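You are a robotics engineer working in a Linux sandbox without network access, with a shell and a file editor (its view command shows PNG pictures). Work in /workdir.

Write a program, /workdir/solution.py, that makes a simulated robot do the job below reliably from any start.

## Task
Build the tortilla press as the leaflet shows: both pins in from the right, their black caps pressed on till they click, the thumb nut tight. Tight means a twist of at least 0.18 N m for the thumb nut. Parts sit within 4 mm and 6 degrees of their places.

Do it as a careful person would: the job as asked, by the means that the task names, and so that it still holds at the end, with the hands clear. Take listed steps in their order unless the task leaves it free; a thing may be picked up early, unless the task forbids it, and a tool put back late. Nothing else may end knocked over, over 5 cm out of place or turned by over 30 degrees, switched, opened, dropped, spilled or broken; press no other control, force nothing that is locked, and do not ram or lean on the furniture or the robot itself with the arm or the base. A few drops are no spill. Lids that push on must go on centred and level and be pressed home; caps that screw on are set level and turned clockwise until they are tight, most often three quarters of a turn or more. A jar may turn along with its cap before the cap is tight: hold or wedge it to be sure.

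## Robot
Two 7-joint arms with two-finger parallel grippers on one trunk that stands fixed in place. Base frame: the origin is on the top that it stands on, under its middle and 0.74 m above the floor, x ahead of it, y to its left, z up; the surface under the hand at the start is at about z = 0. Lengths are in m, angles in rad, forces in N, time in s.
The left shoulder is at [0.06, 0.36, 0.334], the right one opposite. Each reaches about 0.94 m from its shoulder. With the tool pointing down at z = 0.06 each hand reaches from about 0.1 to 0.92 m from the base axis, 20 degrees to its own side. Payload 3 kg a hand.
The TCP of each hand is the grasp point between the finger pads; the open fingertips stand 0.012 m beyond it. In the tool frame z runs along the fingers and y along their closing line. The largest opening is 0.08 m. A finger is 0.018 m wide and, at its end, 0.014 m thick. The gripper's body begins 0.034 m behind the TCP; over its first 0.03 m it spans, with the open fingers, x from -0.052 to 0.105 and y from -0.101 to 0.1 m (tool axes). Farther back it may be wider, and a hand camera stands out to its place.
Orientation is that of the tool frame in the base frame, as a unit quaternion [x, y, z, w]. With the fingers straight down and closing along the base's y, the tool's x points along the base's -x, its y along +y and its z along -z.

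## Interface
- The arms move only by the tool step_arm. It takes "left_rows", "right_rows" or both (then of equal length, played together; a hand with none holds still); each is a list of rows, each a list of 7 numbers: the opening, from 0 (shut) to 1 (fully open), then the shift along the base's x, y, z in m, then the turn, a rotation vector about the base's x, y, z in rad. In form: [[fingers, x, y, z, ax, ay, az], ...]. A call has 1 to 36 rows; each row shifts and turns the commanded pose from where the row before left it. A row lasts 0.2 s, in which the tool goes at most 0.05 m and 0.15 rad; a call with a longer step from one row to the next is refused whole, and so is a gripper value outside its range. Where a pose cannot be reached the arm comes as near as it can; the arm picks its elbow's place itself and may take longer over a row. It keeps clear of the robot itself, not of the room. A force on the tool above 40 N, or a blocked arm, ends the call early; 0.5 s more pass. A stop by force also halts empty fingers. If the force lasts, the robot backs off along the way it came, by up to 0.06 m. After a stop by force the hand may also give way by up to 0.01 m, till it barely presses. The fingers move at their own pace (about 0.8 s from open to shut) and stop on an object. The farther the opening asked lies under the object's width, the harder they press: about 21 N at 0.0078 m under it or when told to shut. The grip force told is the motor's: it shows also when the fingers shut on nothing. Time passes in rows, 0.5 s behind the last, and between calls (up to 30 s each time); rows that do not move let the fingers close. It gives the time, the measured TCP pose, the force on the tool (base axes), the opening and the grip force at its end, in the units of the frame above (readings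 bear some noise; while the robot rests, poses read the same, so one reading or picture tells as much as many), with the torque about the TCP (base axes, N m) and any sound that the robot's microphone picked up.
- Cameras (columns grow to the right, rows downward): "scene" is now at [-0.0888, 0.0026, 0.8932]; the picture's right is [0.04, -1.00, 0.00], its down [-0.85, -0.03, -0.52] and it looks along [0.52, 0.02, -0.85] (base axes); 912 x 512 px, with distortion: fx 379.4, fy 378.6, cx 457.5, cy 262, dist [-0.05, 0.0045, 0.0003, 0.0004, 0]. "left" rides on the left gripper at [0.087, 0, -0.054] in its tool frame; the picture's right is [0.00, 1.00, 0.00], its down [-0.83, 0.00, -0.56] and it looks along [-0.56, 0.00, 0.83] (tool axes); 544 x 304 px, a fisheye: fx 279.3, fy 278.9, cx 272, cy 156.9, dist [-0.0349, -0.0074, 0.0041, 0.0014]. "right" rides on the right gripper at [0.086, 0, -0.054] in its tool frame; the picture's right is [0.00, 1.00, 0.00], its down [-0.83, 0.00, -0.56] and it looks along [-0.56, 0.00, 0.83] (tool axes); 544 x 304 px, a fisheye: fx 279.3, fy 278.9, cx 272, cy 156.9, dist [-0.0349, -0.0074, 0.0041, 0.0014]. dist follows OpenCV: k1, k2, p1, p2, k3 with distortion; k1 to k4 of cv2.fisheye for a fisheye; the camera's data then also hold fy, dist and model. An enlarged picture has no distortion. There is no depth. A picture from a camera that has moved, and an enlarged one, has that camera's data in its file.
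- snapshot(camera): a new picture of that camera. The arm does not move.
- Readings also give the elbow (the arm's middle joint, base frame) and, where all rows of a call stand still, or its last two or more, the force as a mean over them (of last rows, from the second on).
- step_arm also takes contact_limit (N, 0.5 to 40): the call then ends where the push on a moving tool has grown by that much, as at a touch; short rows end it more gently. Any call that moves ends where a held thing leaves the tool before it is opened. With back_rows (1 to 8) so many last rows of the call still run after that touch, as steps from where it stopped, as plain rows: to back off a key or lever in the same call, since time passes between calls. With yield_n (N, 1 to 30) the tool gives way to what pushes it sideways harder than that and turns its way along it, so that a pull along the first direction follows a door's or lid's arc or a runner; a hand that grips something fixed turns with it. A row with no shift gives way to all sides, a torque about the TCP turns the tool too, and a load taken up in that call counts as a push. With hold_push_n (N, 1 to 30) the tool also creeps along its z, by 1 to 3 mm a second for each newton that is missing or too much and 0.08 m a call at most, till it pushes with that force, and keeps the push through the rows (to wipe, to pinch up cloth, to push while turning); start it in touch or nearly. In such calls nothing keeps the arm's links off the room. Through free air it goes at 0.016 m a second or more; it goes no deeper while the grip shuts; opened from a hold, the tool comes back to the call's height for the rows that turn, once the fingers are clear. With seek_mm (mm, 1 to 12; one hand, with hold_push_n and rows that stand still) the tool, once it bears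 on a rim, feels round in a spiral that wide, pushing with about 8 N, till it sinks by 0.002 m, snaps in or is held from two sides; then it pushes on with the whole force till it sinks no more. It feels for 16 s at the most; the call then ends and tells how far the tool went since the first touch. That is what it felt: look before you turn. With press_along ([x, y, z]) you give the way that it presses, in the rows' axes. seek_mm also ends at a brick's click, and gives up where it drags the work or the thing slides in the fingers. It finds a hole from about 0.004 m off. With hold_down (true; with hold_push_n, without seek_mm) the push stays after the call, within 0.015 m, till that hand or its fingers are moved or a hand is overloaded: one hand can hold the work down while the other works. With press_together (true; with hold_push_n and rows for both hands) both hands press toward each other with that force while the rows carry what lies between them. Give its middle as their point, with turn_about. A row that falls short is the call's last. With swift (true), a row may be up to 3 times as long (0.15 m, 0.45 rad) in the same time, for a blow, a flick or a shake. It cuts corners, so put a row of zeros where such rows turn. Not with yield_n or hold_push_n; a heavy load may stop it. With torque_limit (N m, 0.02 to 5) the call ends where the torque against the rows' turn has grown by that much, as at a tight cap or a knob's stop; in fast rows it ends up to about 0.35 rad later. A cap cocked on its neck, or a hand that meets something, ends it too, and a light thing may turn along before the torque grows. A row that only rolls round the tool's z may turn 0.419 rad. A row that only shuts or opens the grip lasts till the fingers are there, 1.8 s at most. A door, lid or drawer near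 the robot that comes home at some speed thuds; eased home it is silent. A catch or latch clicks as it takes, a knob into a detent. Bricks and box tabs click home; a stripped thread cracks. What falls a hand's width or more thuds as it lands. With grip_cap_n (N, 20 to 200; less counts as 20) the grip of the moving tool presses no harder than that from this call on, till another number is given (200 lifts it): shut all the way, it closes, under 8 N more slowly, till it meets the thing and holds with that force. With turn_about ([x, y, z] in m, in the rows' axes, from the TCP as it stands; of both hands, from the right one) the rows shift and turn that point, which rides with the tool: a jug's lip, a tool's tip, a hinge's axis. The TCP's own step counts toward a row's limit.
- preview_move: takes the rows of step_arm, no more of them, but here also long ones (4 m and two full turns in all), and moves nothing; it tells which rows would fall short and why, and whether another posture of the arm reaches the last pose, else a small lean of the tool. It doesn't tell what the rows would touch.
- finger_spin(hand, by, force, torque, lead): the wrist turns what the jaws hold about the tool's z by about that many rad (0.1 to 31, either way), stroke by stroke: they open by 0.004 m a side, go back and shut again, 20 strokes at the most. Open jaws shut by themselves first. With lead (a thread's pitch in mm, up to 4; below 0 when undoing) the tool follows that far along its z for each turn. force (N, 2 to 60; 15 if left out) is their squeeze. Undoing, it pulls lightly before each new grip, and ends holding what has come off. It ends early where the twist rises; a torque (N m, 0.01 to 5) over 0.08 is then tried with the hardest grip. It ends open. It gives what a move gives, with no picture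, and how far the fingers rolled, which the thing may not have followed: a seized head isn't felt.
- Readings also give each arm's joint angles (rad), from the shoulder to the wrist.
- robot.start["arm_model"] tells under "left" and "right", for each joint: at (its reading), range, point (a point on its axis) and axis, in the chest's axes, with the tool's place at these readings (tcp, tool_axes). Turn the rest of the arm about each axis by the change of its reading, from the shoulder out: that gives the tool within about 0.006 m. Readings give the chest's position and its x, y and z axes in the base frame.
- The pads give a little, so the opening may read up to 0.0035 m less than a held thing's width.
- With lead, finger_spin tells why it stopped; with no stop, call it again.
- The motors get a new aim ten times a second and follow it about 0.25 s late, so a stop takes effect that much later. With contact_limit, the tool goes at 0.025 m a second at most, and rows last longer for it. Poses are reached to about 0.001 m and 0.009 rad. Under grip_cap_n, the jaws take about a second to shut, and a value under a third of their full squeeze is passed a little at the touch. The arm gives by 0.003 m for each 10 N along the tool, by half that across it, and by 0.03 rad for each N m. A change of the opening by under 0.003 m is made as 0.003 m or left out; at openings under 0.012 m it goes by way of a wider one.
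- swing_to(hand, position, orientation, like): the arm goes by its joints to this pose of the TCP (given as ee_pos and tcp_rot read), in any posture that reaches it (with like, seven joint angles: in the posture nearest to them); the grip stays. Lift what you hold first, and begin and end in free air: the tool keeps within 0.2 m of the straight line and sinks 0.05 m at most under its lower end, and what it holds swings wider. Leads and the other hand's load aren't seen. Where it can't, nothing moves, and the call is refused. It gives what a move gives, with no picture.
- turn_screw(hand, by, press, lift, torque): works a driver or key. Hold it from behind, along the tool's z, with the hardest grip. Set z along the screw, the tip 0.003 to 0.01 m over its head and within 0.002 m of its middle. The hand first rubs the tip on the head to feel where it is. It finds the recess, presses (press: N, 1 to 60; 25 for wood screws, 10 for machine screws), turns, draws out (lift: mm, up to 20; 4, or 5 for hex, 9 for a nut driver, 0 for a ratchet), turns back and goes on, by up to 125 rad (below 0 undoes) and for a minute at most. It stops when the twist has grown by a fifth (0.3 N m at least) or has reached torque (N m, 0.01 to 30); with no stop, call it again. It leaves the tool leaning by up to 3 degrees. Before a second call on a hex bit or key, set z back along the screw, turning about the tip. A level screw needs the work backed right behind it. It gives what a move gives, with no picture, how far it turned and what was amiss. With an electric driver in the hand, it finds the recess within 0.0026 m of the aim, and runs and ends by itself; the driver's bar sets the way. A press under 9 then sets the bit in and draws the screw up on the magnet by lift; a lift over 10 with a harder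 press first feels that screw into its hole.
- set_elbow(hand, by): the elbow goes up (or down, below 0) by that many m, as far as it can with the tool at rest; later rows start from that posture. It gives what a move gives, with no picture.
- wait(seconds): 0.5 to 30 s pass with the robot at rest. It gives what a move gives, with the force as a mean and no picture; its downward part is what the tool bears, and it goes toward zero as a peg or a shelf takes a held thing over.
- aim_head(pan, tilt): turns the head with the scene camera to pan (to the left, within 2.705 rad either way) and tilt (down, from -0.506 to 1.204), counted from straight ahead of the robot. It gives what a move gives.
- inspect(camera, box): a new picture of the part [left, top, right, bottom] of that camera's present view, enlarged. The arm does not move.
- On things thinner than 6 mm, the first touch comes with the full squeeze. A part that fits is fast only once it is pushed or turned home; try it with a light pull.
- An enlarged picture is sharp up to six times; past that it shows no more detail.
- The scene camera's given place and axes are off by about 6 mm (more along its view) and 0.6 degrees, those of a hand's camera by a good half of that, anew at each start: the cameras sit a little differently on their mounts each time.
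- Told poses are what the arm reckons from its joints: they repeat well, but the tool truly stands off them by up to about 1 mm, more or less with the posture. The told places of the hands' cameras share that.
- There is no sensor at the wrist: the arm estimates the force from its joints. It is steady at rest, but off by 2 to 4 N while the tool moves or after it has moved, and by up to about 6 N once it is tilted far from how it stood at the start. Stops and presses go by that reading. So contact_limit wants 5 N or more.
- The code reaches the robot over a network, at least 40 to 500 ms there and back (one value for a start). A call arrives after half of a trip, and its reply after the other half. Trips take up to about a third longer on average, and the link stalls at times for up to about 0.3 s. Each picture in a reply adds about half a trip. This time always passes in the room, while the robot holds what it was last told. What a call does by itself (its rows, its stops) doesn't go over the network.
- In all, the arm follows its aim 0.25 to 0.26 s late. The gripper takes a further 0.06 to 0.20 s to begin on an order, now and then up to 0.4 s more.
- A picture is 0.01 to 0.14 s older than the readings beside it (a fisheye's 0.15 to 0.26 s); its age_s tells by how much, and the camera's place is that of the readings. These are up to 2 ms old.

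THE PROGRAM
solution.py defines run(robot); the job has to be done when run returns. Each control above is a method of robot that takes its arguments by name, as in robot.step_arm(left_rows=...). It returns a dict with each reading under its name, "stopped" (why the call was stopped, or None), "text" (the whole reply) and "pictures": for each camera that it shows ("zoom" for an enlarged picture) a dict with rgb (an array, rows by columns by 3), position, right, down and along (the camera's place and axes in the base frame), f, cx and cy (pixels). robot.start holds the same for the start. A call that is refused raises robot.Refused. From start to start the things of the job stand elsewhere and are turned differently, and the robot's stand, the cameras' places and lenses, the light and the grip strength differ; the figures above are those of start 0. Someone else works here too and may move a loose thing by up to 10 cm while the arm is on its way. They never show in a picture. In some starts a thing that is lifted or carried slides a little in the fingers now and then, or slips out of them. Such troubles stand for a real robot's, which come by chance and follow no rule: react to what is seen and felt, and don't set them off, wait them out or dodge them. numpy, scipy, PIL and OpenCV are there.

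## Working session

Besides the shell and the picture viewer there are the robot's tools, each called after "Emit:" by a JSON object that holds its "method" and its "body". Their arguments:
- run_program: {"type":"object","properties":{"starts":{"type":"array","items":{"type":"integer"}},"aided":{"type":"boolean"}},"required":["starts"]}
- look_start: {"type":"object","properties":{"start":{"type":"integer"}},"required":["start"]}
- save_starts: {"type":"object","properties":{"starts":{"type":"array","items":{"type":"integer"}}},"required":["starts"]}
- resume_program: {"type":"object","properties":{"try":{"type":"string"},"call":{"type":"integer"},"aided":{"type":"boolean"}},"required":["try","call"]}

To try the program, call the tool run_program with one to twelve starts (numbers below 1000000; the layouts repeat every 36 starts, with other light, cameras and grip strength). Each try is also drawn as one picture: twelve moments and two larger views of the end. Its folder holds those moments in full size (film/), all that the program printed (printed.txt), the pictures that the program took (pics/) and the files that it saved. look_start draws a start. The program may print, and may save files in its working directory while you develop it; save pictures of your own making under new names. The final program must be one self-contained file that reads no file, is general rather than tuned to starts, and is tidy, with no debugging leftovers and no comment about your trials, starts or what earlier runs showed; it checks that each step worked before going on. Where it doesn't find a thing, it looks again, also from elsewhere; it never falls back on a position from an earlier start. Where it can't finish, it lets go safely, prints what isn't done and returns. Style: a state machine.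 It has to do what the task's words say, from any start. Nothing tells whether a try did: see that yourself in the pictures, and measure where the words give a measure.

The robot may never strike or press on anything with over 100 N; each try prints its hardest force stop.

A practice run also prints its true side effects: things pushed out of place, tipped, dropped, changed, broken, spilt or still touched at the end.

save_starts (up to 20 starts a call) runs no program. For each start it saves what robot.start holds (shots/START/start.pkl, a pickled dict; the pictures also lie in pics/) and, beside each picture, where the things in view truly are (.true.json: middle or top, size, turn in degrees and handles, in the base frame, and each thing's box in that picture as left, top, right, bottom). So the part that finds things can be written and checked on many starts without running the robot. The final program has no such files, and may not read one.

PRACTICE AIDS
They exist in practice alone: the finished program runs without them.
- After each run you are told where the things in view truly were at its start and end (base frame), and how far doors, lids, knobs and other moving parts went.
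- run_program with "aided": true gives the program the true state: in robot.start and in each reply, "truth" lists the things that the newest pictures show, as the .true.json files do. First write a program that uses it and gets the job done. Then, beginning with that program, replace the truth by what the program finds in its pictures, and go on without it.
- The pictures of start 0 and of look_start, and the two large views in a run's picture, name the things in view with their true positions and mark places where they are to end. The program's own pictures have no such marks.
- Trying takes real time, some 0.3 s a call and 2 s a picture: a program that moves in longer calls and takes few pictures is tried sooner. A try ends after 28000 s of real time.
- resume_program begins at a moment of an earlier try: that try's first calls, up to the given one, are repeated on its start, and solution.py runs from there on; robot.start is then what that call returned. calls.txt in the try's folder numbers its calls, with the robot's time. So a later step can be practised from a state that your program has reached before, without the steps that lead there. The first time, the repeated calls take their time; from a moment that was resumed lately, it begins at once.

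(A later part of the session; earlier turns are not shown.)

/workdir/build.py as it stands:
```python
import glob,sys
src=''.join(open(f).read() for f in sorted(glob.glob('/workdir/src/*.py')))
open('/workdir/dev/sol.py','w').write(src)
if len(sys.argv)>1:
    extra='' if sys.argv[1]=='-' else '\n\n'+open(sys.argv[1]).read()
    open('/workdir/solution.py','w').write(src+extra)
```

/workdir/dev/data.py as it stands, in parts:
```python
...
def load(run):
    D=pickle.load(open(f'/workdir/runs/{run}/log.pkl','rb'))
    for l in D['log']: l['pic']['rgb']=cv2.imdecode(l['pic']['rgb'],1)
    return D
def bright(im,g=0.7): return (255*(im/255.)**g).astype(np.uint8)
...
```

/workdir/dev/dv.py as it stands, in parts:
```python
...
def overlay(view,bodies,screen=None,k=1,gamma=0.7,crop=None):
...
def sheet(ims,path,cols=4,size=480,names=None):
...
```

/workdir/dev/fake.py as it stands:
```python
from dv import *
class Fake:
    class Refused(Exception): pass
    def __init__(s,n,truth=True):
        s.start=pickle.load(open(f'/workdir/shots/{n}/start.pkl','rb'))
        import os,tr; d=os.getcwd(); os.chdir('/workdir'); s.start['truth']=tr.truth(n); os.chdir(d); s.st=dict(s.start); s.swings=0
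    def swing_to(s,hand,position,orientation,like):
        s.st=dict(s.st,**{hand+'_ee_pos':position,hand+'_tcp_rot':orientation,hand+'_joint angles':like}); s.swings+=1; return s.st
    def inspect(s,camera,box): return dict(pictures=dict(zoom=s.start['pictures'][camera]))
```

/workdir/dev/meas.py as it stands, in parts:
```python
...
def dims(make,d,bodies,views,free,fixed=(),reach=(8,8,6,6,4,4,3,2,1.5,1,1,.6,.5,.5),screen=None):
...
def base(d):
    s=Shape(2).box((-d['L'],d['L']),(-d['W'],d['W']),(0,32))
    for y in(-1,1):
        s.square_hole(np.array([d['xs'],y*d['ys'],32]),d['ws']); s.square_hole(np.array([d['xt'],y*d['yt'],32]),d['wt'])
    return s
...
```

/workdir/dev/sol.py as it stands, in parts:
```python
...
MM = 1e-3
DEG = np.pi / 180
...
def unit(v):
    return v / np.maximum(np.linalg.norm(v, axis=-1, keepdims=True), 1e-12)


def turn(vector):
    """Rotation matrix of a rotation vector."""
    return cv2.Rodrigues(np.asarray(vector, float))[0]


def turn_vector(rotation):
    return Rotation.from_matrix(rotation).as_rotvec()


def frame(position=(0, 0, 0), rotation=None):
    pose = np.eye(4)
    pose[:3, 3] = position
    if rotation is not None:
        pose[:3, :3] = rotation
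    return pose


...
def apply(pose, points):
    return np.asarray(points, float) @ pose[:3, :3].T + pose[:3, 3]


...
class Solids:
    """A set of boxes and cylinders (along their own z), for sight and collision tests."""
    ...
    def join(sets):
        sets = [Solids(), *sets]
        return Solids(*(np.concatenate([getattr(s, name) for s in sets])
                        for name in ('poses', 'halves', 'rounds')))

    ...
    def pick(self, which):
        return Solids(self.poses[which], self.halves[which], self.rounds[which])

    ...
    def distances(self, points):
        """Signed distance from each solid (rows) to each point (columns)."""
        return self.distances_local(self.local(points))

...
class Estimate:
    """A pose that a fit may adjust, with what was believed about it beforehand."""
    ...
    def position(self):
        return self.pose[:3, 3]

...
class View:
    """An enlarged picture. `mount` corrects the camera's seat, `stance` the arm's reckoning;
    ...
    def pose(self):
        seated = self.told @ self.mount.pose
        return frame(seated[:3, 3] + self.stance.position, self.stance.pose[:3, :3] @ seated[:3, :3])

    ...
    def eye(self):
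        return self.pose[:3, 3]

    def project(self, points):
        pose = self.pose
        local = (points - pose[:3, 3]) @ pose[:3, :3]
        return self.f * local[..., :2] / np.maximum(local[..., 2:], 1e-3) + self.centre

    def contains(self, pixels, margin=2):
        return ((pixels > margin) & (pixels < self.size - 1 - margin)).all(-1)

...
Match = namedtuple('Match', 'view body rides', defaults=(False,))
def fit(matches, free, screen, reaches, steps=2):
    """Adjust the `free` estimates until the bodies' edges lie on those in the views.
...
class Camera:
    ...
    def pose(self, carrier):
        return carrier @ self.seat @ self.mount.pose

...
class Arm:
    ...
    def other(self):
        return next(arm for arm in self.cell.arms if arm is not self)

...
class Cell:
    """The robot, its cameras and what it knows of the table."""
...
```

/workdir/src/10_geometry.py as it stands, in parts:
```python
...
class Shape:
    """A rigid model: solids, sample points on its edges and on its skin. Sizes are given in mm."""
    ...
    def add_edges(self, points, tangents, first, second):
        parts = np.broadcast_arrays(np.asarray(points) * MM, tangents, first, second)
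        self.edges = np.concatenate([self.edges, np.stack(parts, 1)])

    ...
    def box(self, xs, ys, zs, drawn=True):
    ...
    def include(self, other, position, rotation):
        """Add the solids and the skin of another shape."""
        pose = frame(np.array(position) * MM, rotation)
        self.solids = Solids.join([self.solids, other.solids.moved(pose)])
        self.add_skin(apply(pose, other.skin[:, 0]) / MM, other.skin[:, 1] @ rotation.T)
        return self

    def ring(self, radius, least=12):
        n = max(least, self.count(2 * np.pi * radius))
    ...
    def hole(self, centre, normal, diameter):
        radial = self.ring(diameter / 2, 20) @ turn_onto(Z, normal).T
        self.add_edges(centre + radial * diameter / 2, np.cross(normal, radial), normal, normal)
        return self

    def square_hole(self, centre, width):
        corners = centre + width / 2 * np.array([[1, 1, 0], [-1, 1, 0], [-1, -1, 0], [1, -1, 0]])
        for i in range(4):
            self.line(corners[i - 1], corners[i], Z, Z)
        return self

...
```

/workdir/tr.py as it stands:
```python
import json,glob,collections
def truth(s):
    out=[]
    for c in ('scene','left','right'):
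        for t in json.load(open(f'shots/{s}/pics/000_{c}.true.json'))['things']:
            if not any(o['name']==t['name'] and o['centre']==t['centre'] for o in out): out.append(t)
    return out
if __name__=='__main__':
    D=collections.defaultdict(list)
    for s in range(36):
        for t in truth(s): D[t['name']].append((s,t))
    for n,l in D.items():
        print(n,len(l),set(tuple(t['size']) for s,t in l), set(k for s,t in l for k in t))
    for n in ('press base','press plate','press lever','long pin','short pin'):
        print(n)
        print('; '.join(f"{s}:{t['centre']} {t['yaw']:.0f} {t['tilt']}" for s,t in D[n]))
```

```bash
cd /workdir; ls runs/*/log.pkl | tr '\n' ' '; cat >> dev/data.py <<'EOF'
RUNS={0:'009',3:'009',12:'009',**{s:'010' for s in(1,6,9,18,21,24,26,27,30)}}
from fake import Fake
def views(s):
    """cell, {cam: [views]} of a survey run"""
    D=load(f'{RUNS[s]}_start{s}'); f=Fake(s,False); f.start=D['start']; cell=Cell(f); V=[]; st={}
    cams=dict(scene=cell.head,left=cell.left.camera,right=cell.right.camera)
    for l in D['log']:
        cell.readings=l['st']; key=(l['cam'],l['name'][-1] if l['cam']!='scene' else '')
        stance=st.setdefault(key,Estimate(None,None,0.5*MM,0.03*DEG) if l['cam']!='scene' else Estimate(None,None,1e-6,1e-6))
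        v=View(l['pic'],cams[l['cam']].mount,stance,Solids()); robot=Solids.join([a.solids for a in cell.arms])
        v.screen=robot.pick(robot.distances(v.eye[None])[:,0]>12*MM); v.name=l['name']; v.cam=l['cam']; V.append(v)
    return cell,V,D['start']['truth']
def at(x,y,z,yaw=0): return frame(np.array([x,y,z])*MM,turn(Z*yaw*DEG))
def show(e): return (e.position*1000).round(2),(turn_vector(e.pose[:3,:3])/DEG).round(2)
EOF
cat > dev/t8.py <<'EOF'
from data import *
from meas import dims,base
for s in (0,3,12,1,24,30):
    cell,V,T=views(s); bx=530 if s in(0,18) else 480
    d=dict(L=125,W=85,xs=102,ys=68,ws=17,xt=-98,yt=23.5,wt=17)
    b=Estimate(at(bx,24,0),base(d),(3*MM,3*MM,0.3*MM),(0.03*DEG,0.03*DEG,1*DEG))
    vs=[v for v in V if 'base' in v.name]+[v for v in V if v.cam=='scene'][4:8:3]
    mounts=[cell.left.camera.mount,cell.right.camera.mount,cell.head.mount]
    t=time.time()
    fit([Match(v,b) for v in vs],mounts,Solids(),np.array([20,14,10,7,5,3])*MM)
    stances=list({id(v.stance):v.stance for v in vs if v.cam!='scene'}.values())
    C=fit([Match(v,b) for v in vs],[b]+mounts+stances,Solids(),np.array([3,2,1.5,1,.7])*MM)
    print(s,'base',*show(b),'t',round(time.time()-t,1)); 
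    for m in mounts: print('   ',*show(m))
    print('   stances',np.abs([x.position*1000 for x in stances]).max(0),'sd',np.sqrt(np.diag(C))[6:9]*1000)
    dims(base,d,[b],vs,mounts+stances,fixed=('L','W'),reach=(1,.7,.6,.6))
EOF
cd dev; OMP_NUM_THREADS=1 python3 t8.py
```

```text
runs/006_start0/log.pkl runs/006_start1/log.pkl runs/007_start2/log.pkl runs/007_start4/log.pkl runs/007_start5/log.pkl runs/008_start2/log.pkl runs/009_start0/log.pkl runs/009_start12/log.pkl runs/009_start3/log.pkl runs/010_start1/log.pkl runs/010_start18/log.pkl runs/010_start21/log.pkl runs/010_start24/log.pkl runs/010_start26/log.pkl runs/010_start27/log.pkl runs/010_start30/log.pkl runs/010_start6/log.pkl runs/010_start9/log.pkl 0 base [528.67  23.11  -0.03] [0.01 0.02 0.03] t 0.6
    [-0.1   3.36 -5.46] [-0.23 -0.06  0.06]
    [-0.51  1.71  2.87] [-0.35  0.01 -0.23]
    [  6.99 -12.28   6.17] [-0.55  0.21 -0.31]
   stances [0.434 1.061 0.549] sd [0.47  0.473 0.397]
xs=102.28(0.05) ys=67.90(0.05) ws=16.92(0.07) xt=-98.06(0.04) yt=23.53(0.03) wt=17.09(0.05) res px 0.16495996713638306
  pose [528.587  23.13   -0.029] [0.007 0.022 0.048]
3 base [479.2   23.12  -0.05] [0.02 0.01 0.03] t 0.6
    [ 2.99 -0.17 -3.59] [-0.06 -0.03  0.3 ]
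    [-4.82  1.83 -4.31] [-0.05 -0.19 -0.02]
    [-0.79 -5.95 -3.85] [-0.88  0.32  0.  ]
   stances [0.319 0.99  0.691] sd [0.47  0.483 0.397]
xs=102.30(0.04) ys=67.98(0.04) ws=16.89(0.05) xt=-98.04(0.04) yt=23.50(0.03) wt=16.99(0.04) res px 0.17214176803827286
  pose [479.197  23.156  -0.056] [0.05  0.022 0.02 ]
12 base [480.27  24.26   0.01] [ 0.03 -0.01  0.39] t 0.5
    [-2.05  0.37 -2.59] [ 0.18 -0.19 -0.54]
    [-0.34  1.82  5.79] [-0.07  0.39 -0.24]
    [9.38 0.36 1.04] [ 0.05 -0.73 -0.89]
   stances [0.366 1.033 0.862] sd [0.469 0.487 0.399]
xs=102.36(0.05) ys=68.01(0.04) ws=17.01(0.06) xt=-98.09(0.04) yt=23.51(0.03) wt=17.16(0.05) res px 0.15934494137763977
  pose [480.213  24.312   0.009] [ 0.084 -0.04   0.368]
1 base [480.3   23.95  -0.01] [ 0.05  0.01 -0.33] t 0.8
    [-2.67  3.36 -3.96] [-0.37 -0.58  0.05]
    [-0.4 -1.   3.1] [-0.26 -0.13  0.01]
    [ 0.91 -9.07  8.84] [-0.66 -0.05  0.04]
   stances [0.413 0.657 0.721] sd [0.475 0.483 0.399]
xs=102.27(0.05) ys=68.02(0.05) ws=16.81(0.06) xt=-98.08(0.04) yt=23.50(0.03) wt=16.96(0.04) res px 0.18242022395133972
  pose [480.28   23.975  -0.01 ] [ 0.112  0.008 -0.34 ]
24 base [480.08  23.15  -0.03] [ 0.    0.01 -0.17] t 0.6
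    [ 2.7   4.22 -1.99] [ 0.31  0.27 -0.23]
    [-0.91  0.88  2.15] [ 0.04 -0.41  0.07]
    [ -2.98   2.87 -15.47] [-0.08  0.14  0.8 ]
   stances [0.376 1.013 0.589] sd [0.473 0.479 0.396]
xs=102.34(0.05) ys=67.94(0.05) ws=16.81(0.06) xt=-98.03(0.04) yt=23.51(0.03) wt=16.93(0.05) res px 0.1731111779808998
  pose [480.002  23.163  -0.027] [ 0.016  0.006 -0.171]
30 base [479.05  23.36  -0.07] [0.01 0.01 0.05] t 0.6
    [-0.65  0.58 -7.74] [-0.19  0.11 -0.02]
    [-1.48  3.05 -2.68] [-0.03  0.29 -0.1 ]
    [-1.84 -4.84 -7.04] [ 0.16 -0.37 -0.01]
   stances [0.185 1.032 0.67 ] sd [0.474 0.479 0.399]
xs=102.32(0.04) ys=67.99(0.04) ws=16.93(0.05) xt=-98.08(0.04) yt=23.51(0.03) wt=17.08(0.04) res px 0.1519220620393753
  pose [479.054  23.381  -0.075] [0.025 0.016 0.046]
```

```bash
cd /workdir; cat >> dev/data.py <<'EOF'
def calibrated(s):
    from meas import base
    cell,V,T=views(s); bx=530 if s in(0,18) else 480
    d=dict(L=125,W=85,xs=102.3,ys=68,ws=17,xt=-98,yt=23.5,wt=17)
    b=Estimate(at(bx,24,0),base(d),(3*MM,3*MM,0.3*MM),(0.03*DEG,0.03*DEG,1*DEG))
    vs=[v for v in V if 'base' in v.name]+[v for v in V if v.cam=='scene'][4:8:3]
    mounts=[cell.left.camera.mount,cell.right.camera.mount,cell.head.mount]
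    fit([Match(v,b) for v in vs],mounts,Solids(),np.array([20,14,10,7,5,3])*MM)
    stances=list({id(v.stance):v.stance for v in vs if v.cam!='scene'}.values())
    fit([Match(v,b) for v in vs],[b]+mounts+stances,Solids(),np.array([3,2,1.5,1,.7])*MM)
    return cell,V,T,b
def ortho(v,T,xs,ys,z,px=0.5):
    a=np.arange(xs[1],xs[0],-px); b=np.arange(ys[1],ys[0],-px); P=np.stack([*np.meshgrid(a,b,indexing='ij'),np.full((len(a),len(b)),z)],-1)
    im=bright(cv2.remap(v.rgb,v.project(apply(T,P*MM)).astype('f'),None,cv2.INTER_CUBIC))
    for k in range(-600,601,20):
        if xs[0]<k<xs[1]: i=int(round((xs[1]-k)/px)); im[i,::5]=(255,255,0); cv2.putText(im,str(k),(2,i),0,.35,(0,0,255))
        if ys[0]<k<ys[1]: i=int(round((ys[1]-k)/px)); im[::5,i]=(255,255,0); cv2.putText(im,str(k),(i,10),0,.35,(0,0,255))
    return im
def best(V,P,cam=None,n=1):
    c=[v for v in V if (cam is None or v.cam==cam) and 'leaf' not in v.name and v.contains(v.project(P),20).all()]
    return sorted(c,key=lambda v:unit(P.mean(0)-v.eye)[2])[:n]
EOF
cat > dev/t9.py <<'EOF'
from data import *
cell,V,T,b=calibrated(3)
A=at(490,284,0); B=at(490,-230,0,-1)
ims=[]
for T,xs,ys,z in((A,(40,170),(-140,140),22),(A,(-170,-40),(-140,140),22),(B,(20,170),(-140,140),26)):
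    P=apply(T,np.array([[np.mean(xs),y,z] for y in (-80,60)])*MM)
    for v in (best(V,P) or best(V,P[:1]))+best(V,P,'scene'): ims.append(ortho(v,T,xs,ys,z,.33))
sheet(ims,'/workdir/v/a.png',cols=2,size=848)
import tr,os; os.chdir('/workdir'); print([t for t in tr.truth(3) if 'board' in t['name']], [t for t in tr.truth(1) if 'board' in t['name']])
EOF
cd dev; OMP_NUM_THREADS=1 python3 t9.py
```

```text
[{'name': 'pin board', 'centre': [0.49, 0.284, 0.012], 'size': [0.28, 0.33, 0.023], 'yaw': 90.0, 'tilt': 0, 'foot_top_z': [0.0, 0.023], 'box': [243, 198, 374, 327]}] [{'name': 'post board', 'centre': [0.49, -0.247, 0.013], 'size': [0.26, 0.33, 0.026], 'yaw': 92.0, 'tilt': 0, 'foot_top_z': [0.0, 0.026], 'box': [519, 196, 624, 303]}]
```

View /workdir/v/a.png

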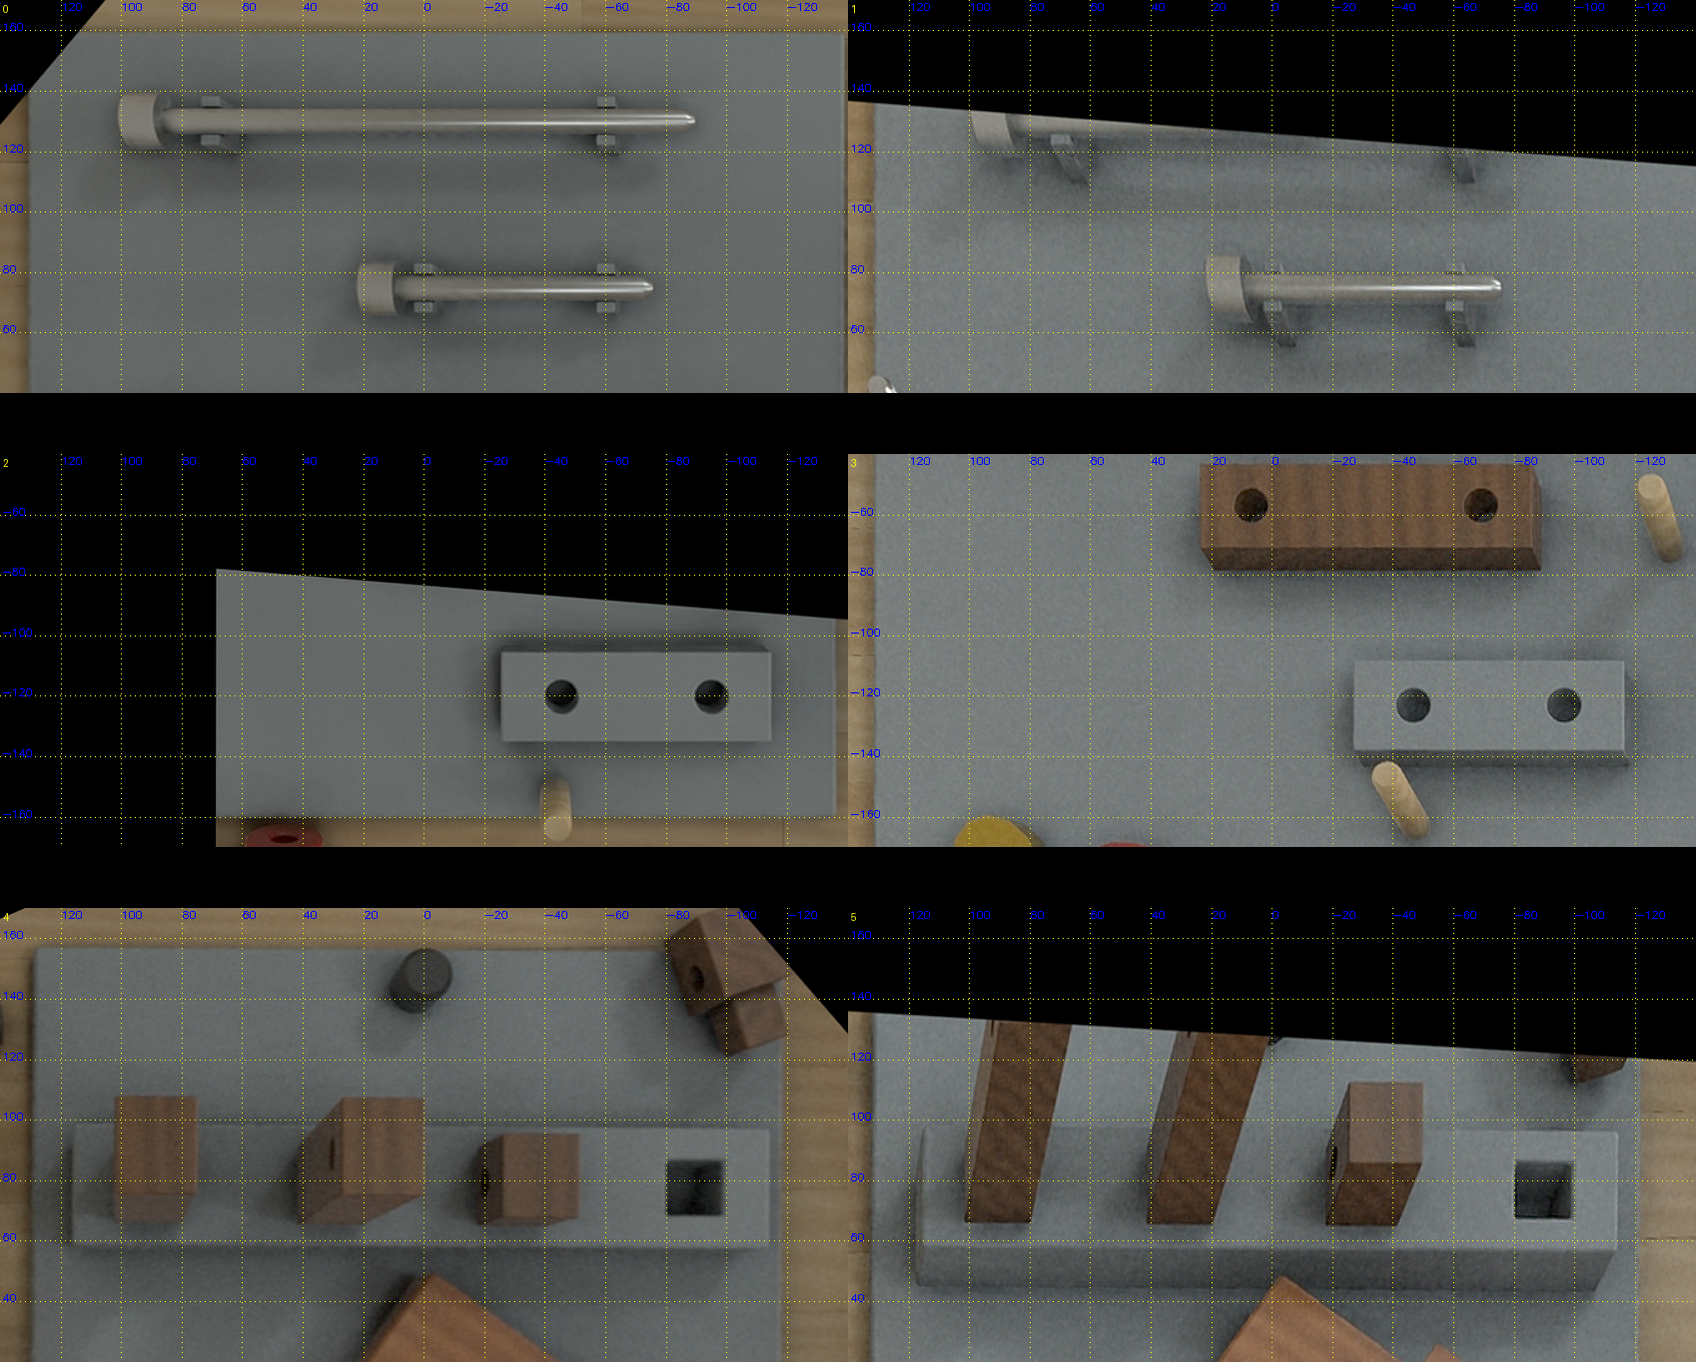

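```bash
cd /workdir; python3 - <<'EOF'
p='src/10_geometry.py'; s=open(p).read()
s=s.replace('''        """Add the solids and the skin of another shape."""
''','''        """Add another shape, shifted and turned."""
''').replace('''other.skin[:, 1] @ rotation.T)
        return self''','''other.skin[:, 1] @ rotation.T)
        self.add_edges(apply(pose, other.edges[:, 0]) / MM, *other.edges[:, 1:].transpose(1, 0, 2) @ rotation.T)
        self.hulls += [apply(pose, hull) for hull in other.hulls]
        return self''')
open(p,'w').write(s)
EOF
python3 build.py; cat > dev/t10.py <<'EOF'
from data import *
from meas import dims
def leaflet(d):
    s=Shape(8).box((-d['D'],d['f']),(-d['w'],d['w']),(0,2))
    return s.include(Shape(8).box((-d['t'],0),(-d['W'],d['W']),(0,d['L'])),(0,0,2),turn(-Y*d['a']*DEG))
def pinboard(d):
    s=Shape(4).box((-165,165),(-140,140),(0,6)).box((d['x0'],d['x1']),(d['y0'],d['y1']),(6,d['h']))
    for k in('ya','yb'): s.hole(np.array([d['hx'],d[k],d['h']]),Z,d['hd'])
    return s
def postboard(d):
    s=Shape(4).box((-165,165),(-130,130),(0,6)).box((d['x0'],d['x1']),(-d['y'],d['y']),(6,26))
    for k in(-1,1): s.square_hole(np.array([d['hx'],-60+k*d['p'],26]),d['w'])
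    return s
ims=[]
for s,yaw,pb in((0,0,(540,-226,0)),(1,0,(490,-247,2)),(30,0,(478,-221,0))):
    cell,V,T,b=calibrated(s); bx=b.position[0]*1000
    vs=[v for v in V if v.cam=='scene' and(v.name=='leaflet' or V.index(v)<3)]
    vh=[v for v in V if v.cam!='scene' and(v.contains(v.project(np.array([[bx-180,230,0],[bx-180,-190,0]])*MM)).any())]
    e=Estimate(at(bx-180,24,0,yaw),None,(20*MM,20*MM,.1*MM),(1e-4,1e-4,3*DEG))
    d=dims(leaflet,dict(D=190,f=0,w=210,W=210,L=297,a=28,t=3),[e],vs+vh,[],reach=(40,30,30,20,20,14,10,8,6,4,3,2,1.5,1),fixed=('f',))
    if s<2: ims+=[overlay(v,[e]) for v in [vs[-1]]+vh[:2]]
    e=Estimate(at(bx+10,284,0),None,(3*MM,3*MM,.1*MM),(1e-4,1e-4,1*DEG))
    dims(pinboard,dict(x0=-135,x1=-105,y0=-115,y1=-25,h=18,hx=-120,ya=-45,yb=-95,hd=11),[e],[v for v in V if v.cam!='right' and 'tile' in v.name],[],reach=(4,3,2,1.5,1,1))
    e=Estimate(at(pb[0],pb[1],0,pb[2]),None,(3*MM,3*MM,.1*MM),(1e-4,1e-4,1*DEG))
    dims(postboard,dict(x0=60,x1=100,y=115,hx=80,p=30,w=18.5),[e],[v for v in V if v.cam!='left' and 'tile' in v.name],[],reach=(4,3,2,1.5,1,1))
sheet(ims,'/workdir/v/a.png',cols=3,size=560)
EOF
cd dev; OMP_NUM_THREADS=1 python3 t10.py
```

```text
D=174.01(0.07) w=214.98(0.11) W=215.01(0.07) L=303.17(0.13) a=27.08(0.02) t=-0.14(0.04) res px 0.4470563530921936
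  pose [349.981  31.243   0.607] [0.004 0.    1.354]
x0=-135.20(0.05) x1=-105.17(0.05) y0=-115.20(0.08) y1=-24.89(0.09) h=16.60(0.15) hx=-120.23(0.05) ya=-44.83(0.08) yb=-95.21(0.07) hd=11.14(0.07) res px 0.49410074949264526
  pose [538.493 283.73   -0.97 ] [ 0.003 -0.004 -0.013]
x0=60.43(0.03) x1=99.72(0.05) y=114.88(0.06) hx=80.08(0.05) p=30.08(0.06) w=18.90(0.07) res px 0.5295161604881287
  pose [ 539.288 -227.318   -0.365] [ 0.005 -0.003  0.128]
D=177.20(0.07) w=209.86(0.05) W=210.30(0.04) L=295.89(0.15) a=28.13(0.02) t=-0.14(0.05) res px 0.3173489421606064
  pose [293.77   16.083   0.338] [ 0.01  -0.    -0.878]
x0=-135.19(0.05) x1=-105.30(0.05) y0=-115.28(0.06) y1=-25.33(0.07) h=18.32(0.12) hx=-120.33(0.05) ya=-45.22(0.07) yb=-95.40(0.07) hd=10.93(0.06) res px 0.4461803436279297
  pose [491.986 284.493  -0.221] [ 0.004 -0.002 -0.346]
x0=60.19(0.03) x1=99.77(0.04) y=114.71(0.05) hx=80.01(0.04) p=30.00(0.05) w=18.63(0.06) res px 0.5112640261650085
  pose [ 488.779 -247.22    -0.926] [0.004 0.001 2.13 ]
D=190.88(0.08) w=210.50(0.04) W=210.64(0.04) L=296.21(0.15) a=28.14(0.02) t=-0.34(0.06) res px 0.332093209028244
  pose [290.396  22.463   0.329] [ 0.002  0.    -0.493]
x0=-135.07(0.04) x1=-105.33(0.04) y0=-115.05(0.06) y1=-25.31(0.06) h=18.52(0.07) hx=-120.24(0.04) ya=-45.11(0.06) yb=-95.27(0.06) hd=11.08(0.05) res px 0.27815502882003784
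  pose [488.986 284.072  -0.66 ] [0.001 0.003 0.04 ]
x0=60.48(0.03) x1=100.07(0.03) y=115.00(0.04) hx=80.33(0.04) p=30.02(0.04) w=18.87(0.05) res px 0.23565780371427536
  pose [ 477.956 -222.217   -0.777] [0.007 0.002 0.078]
```

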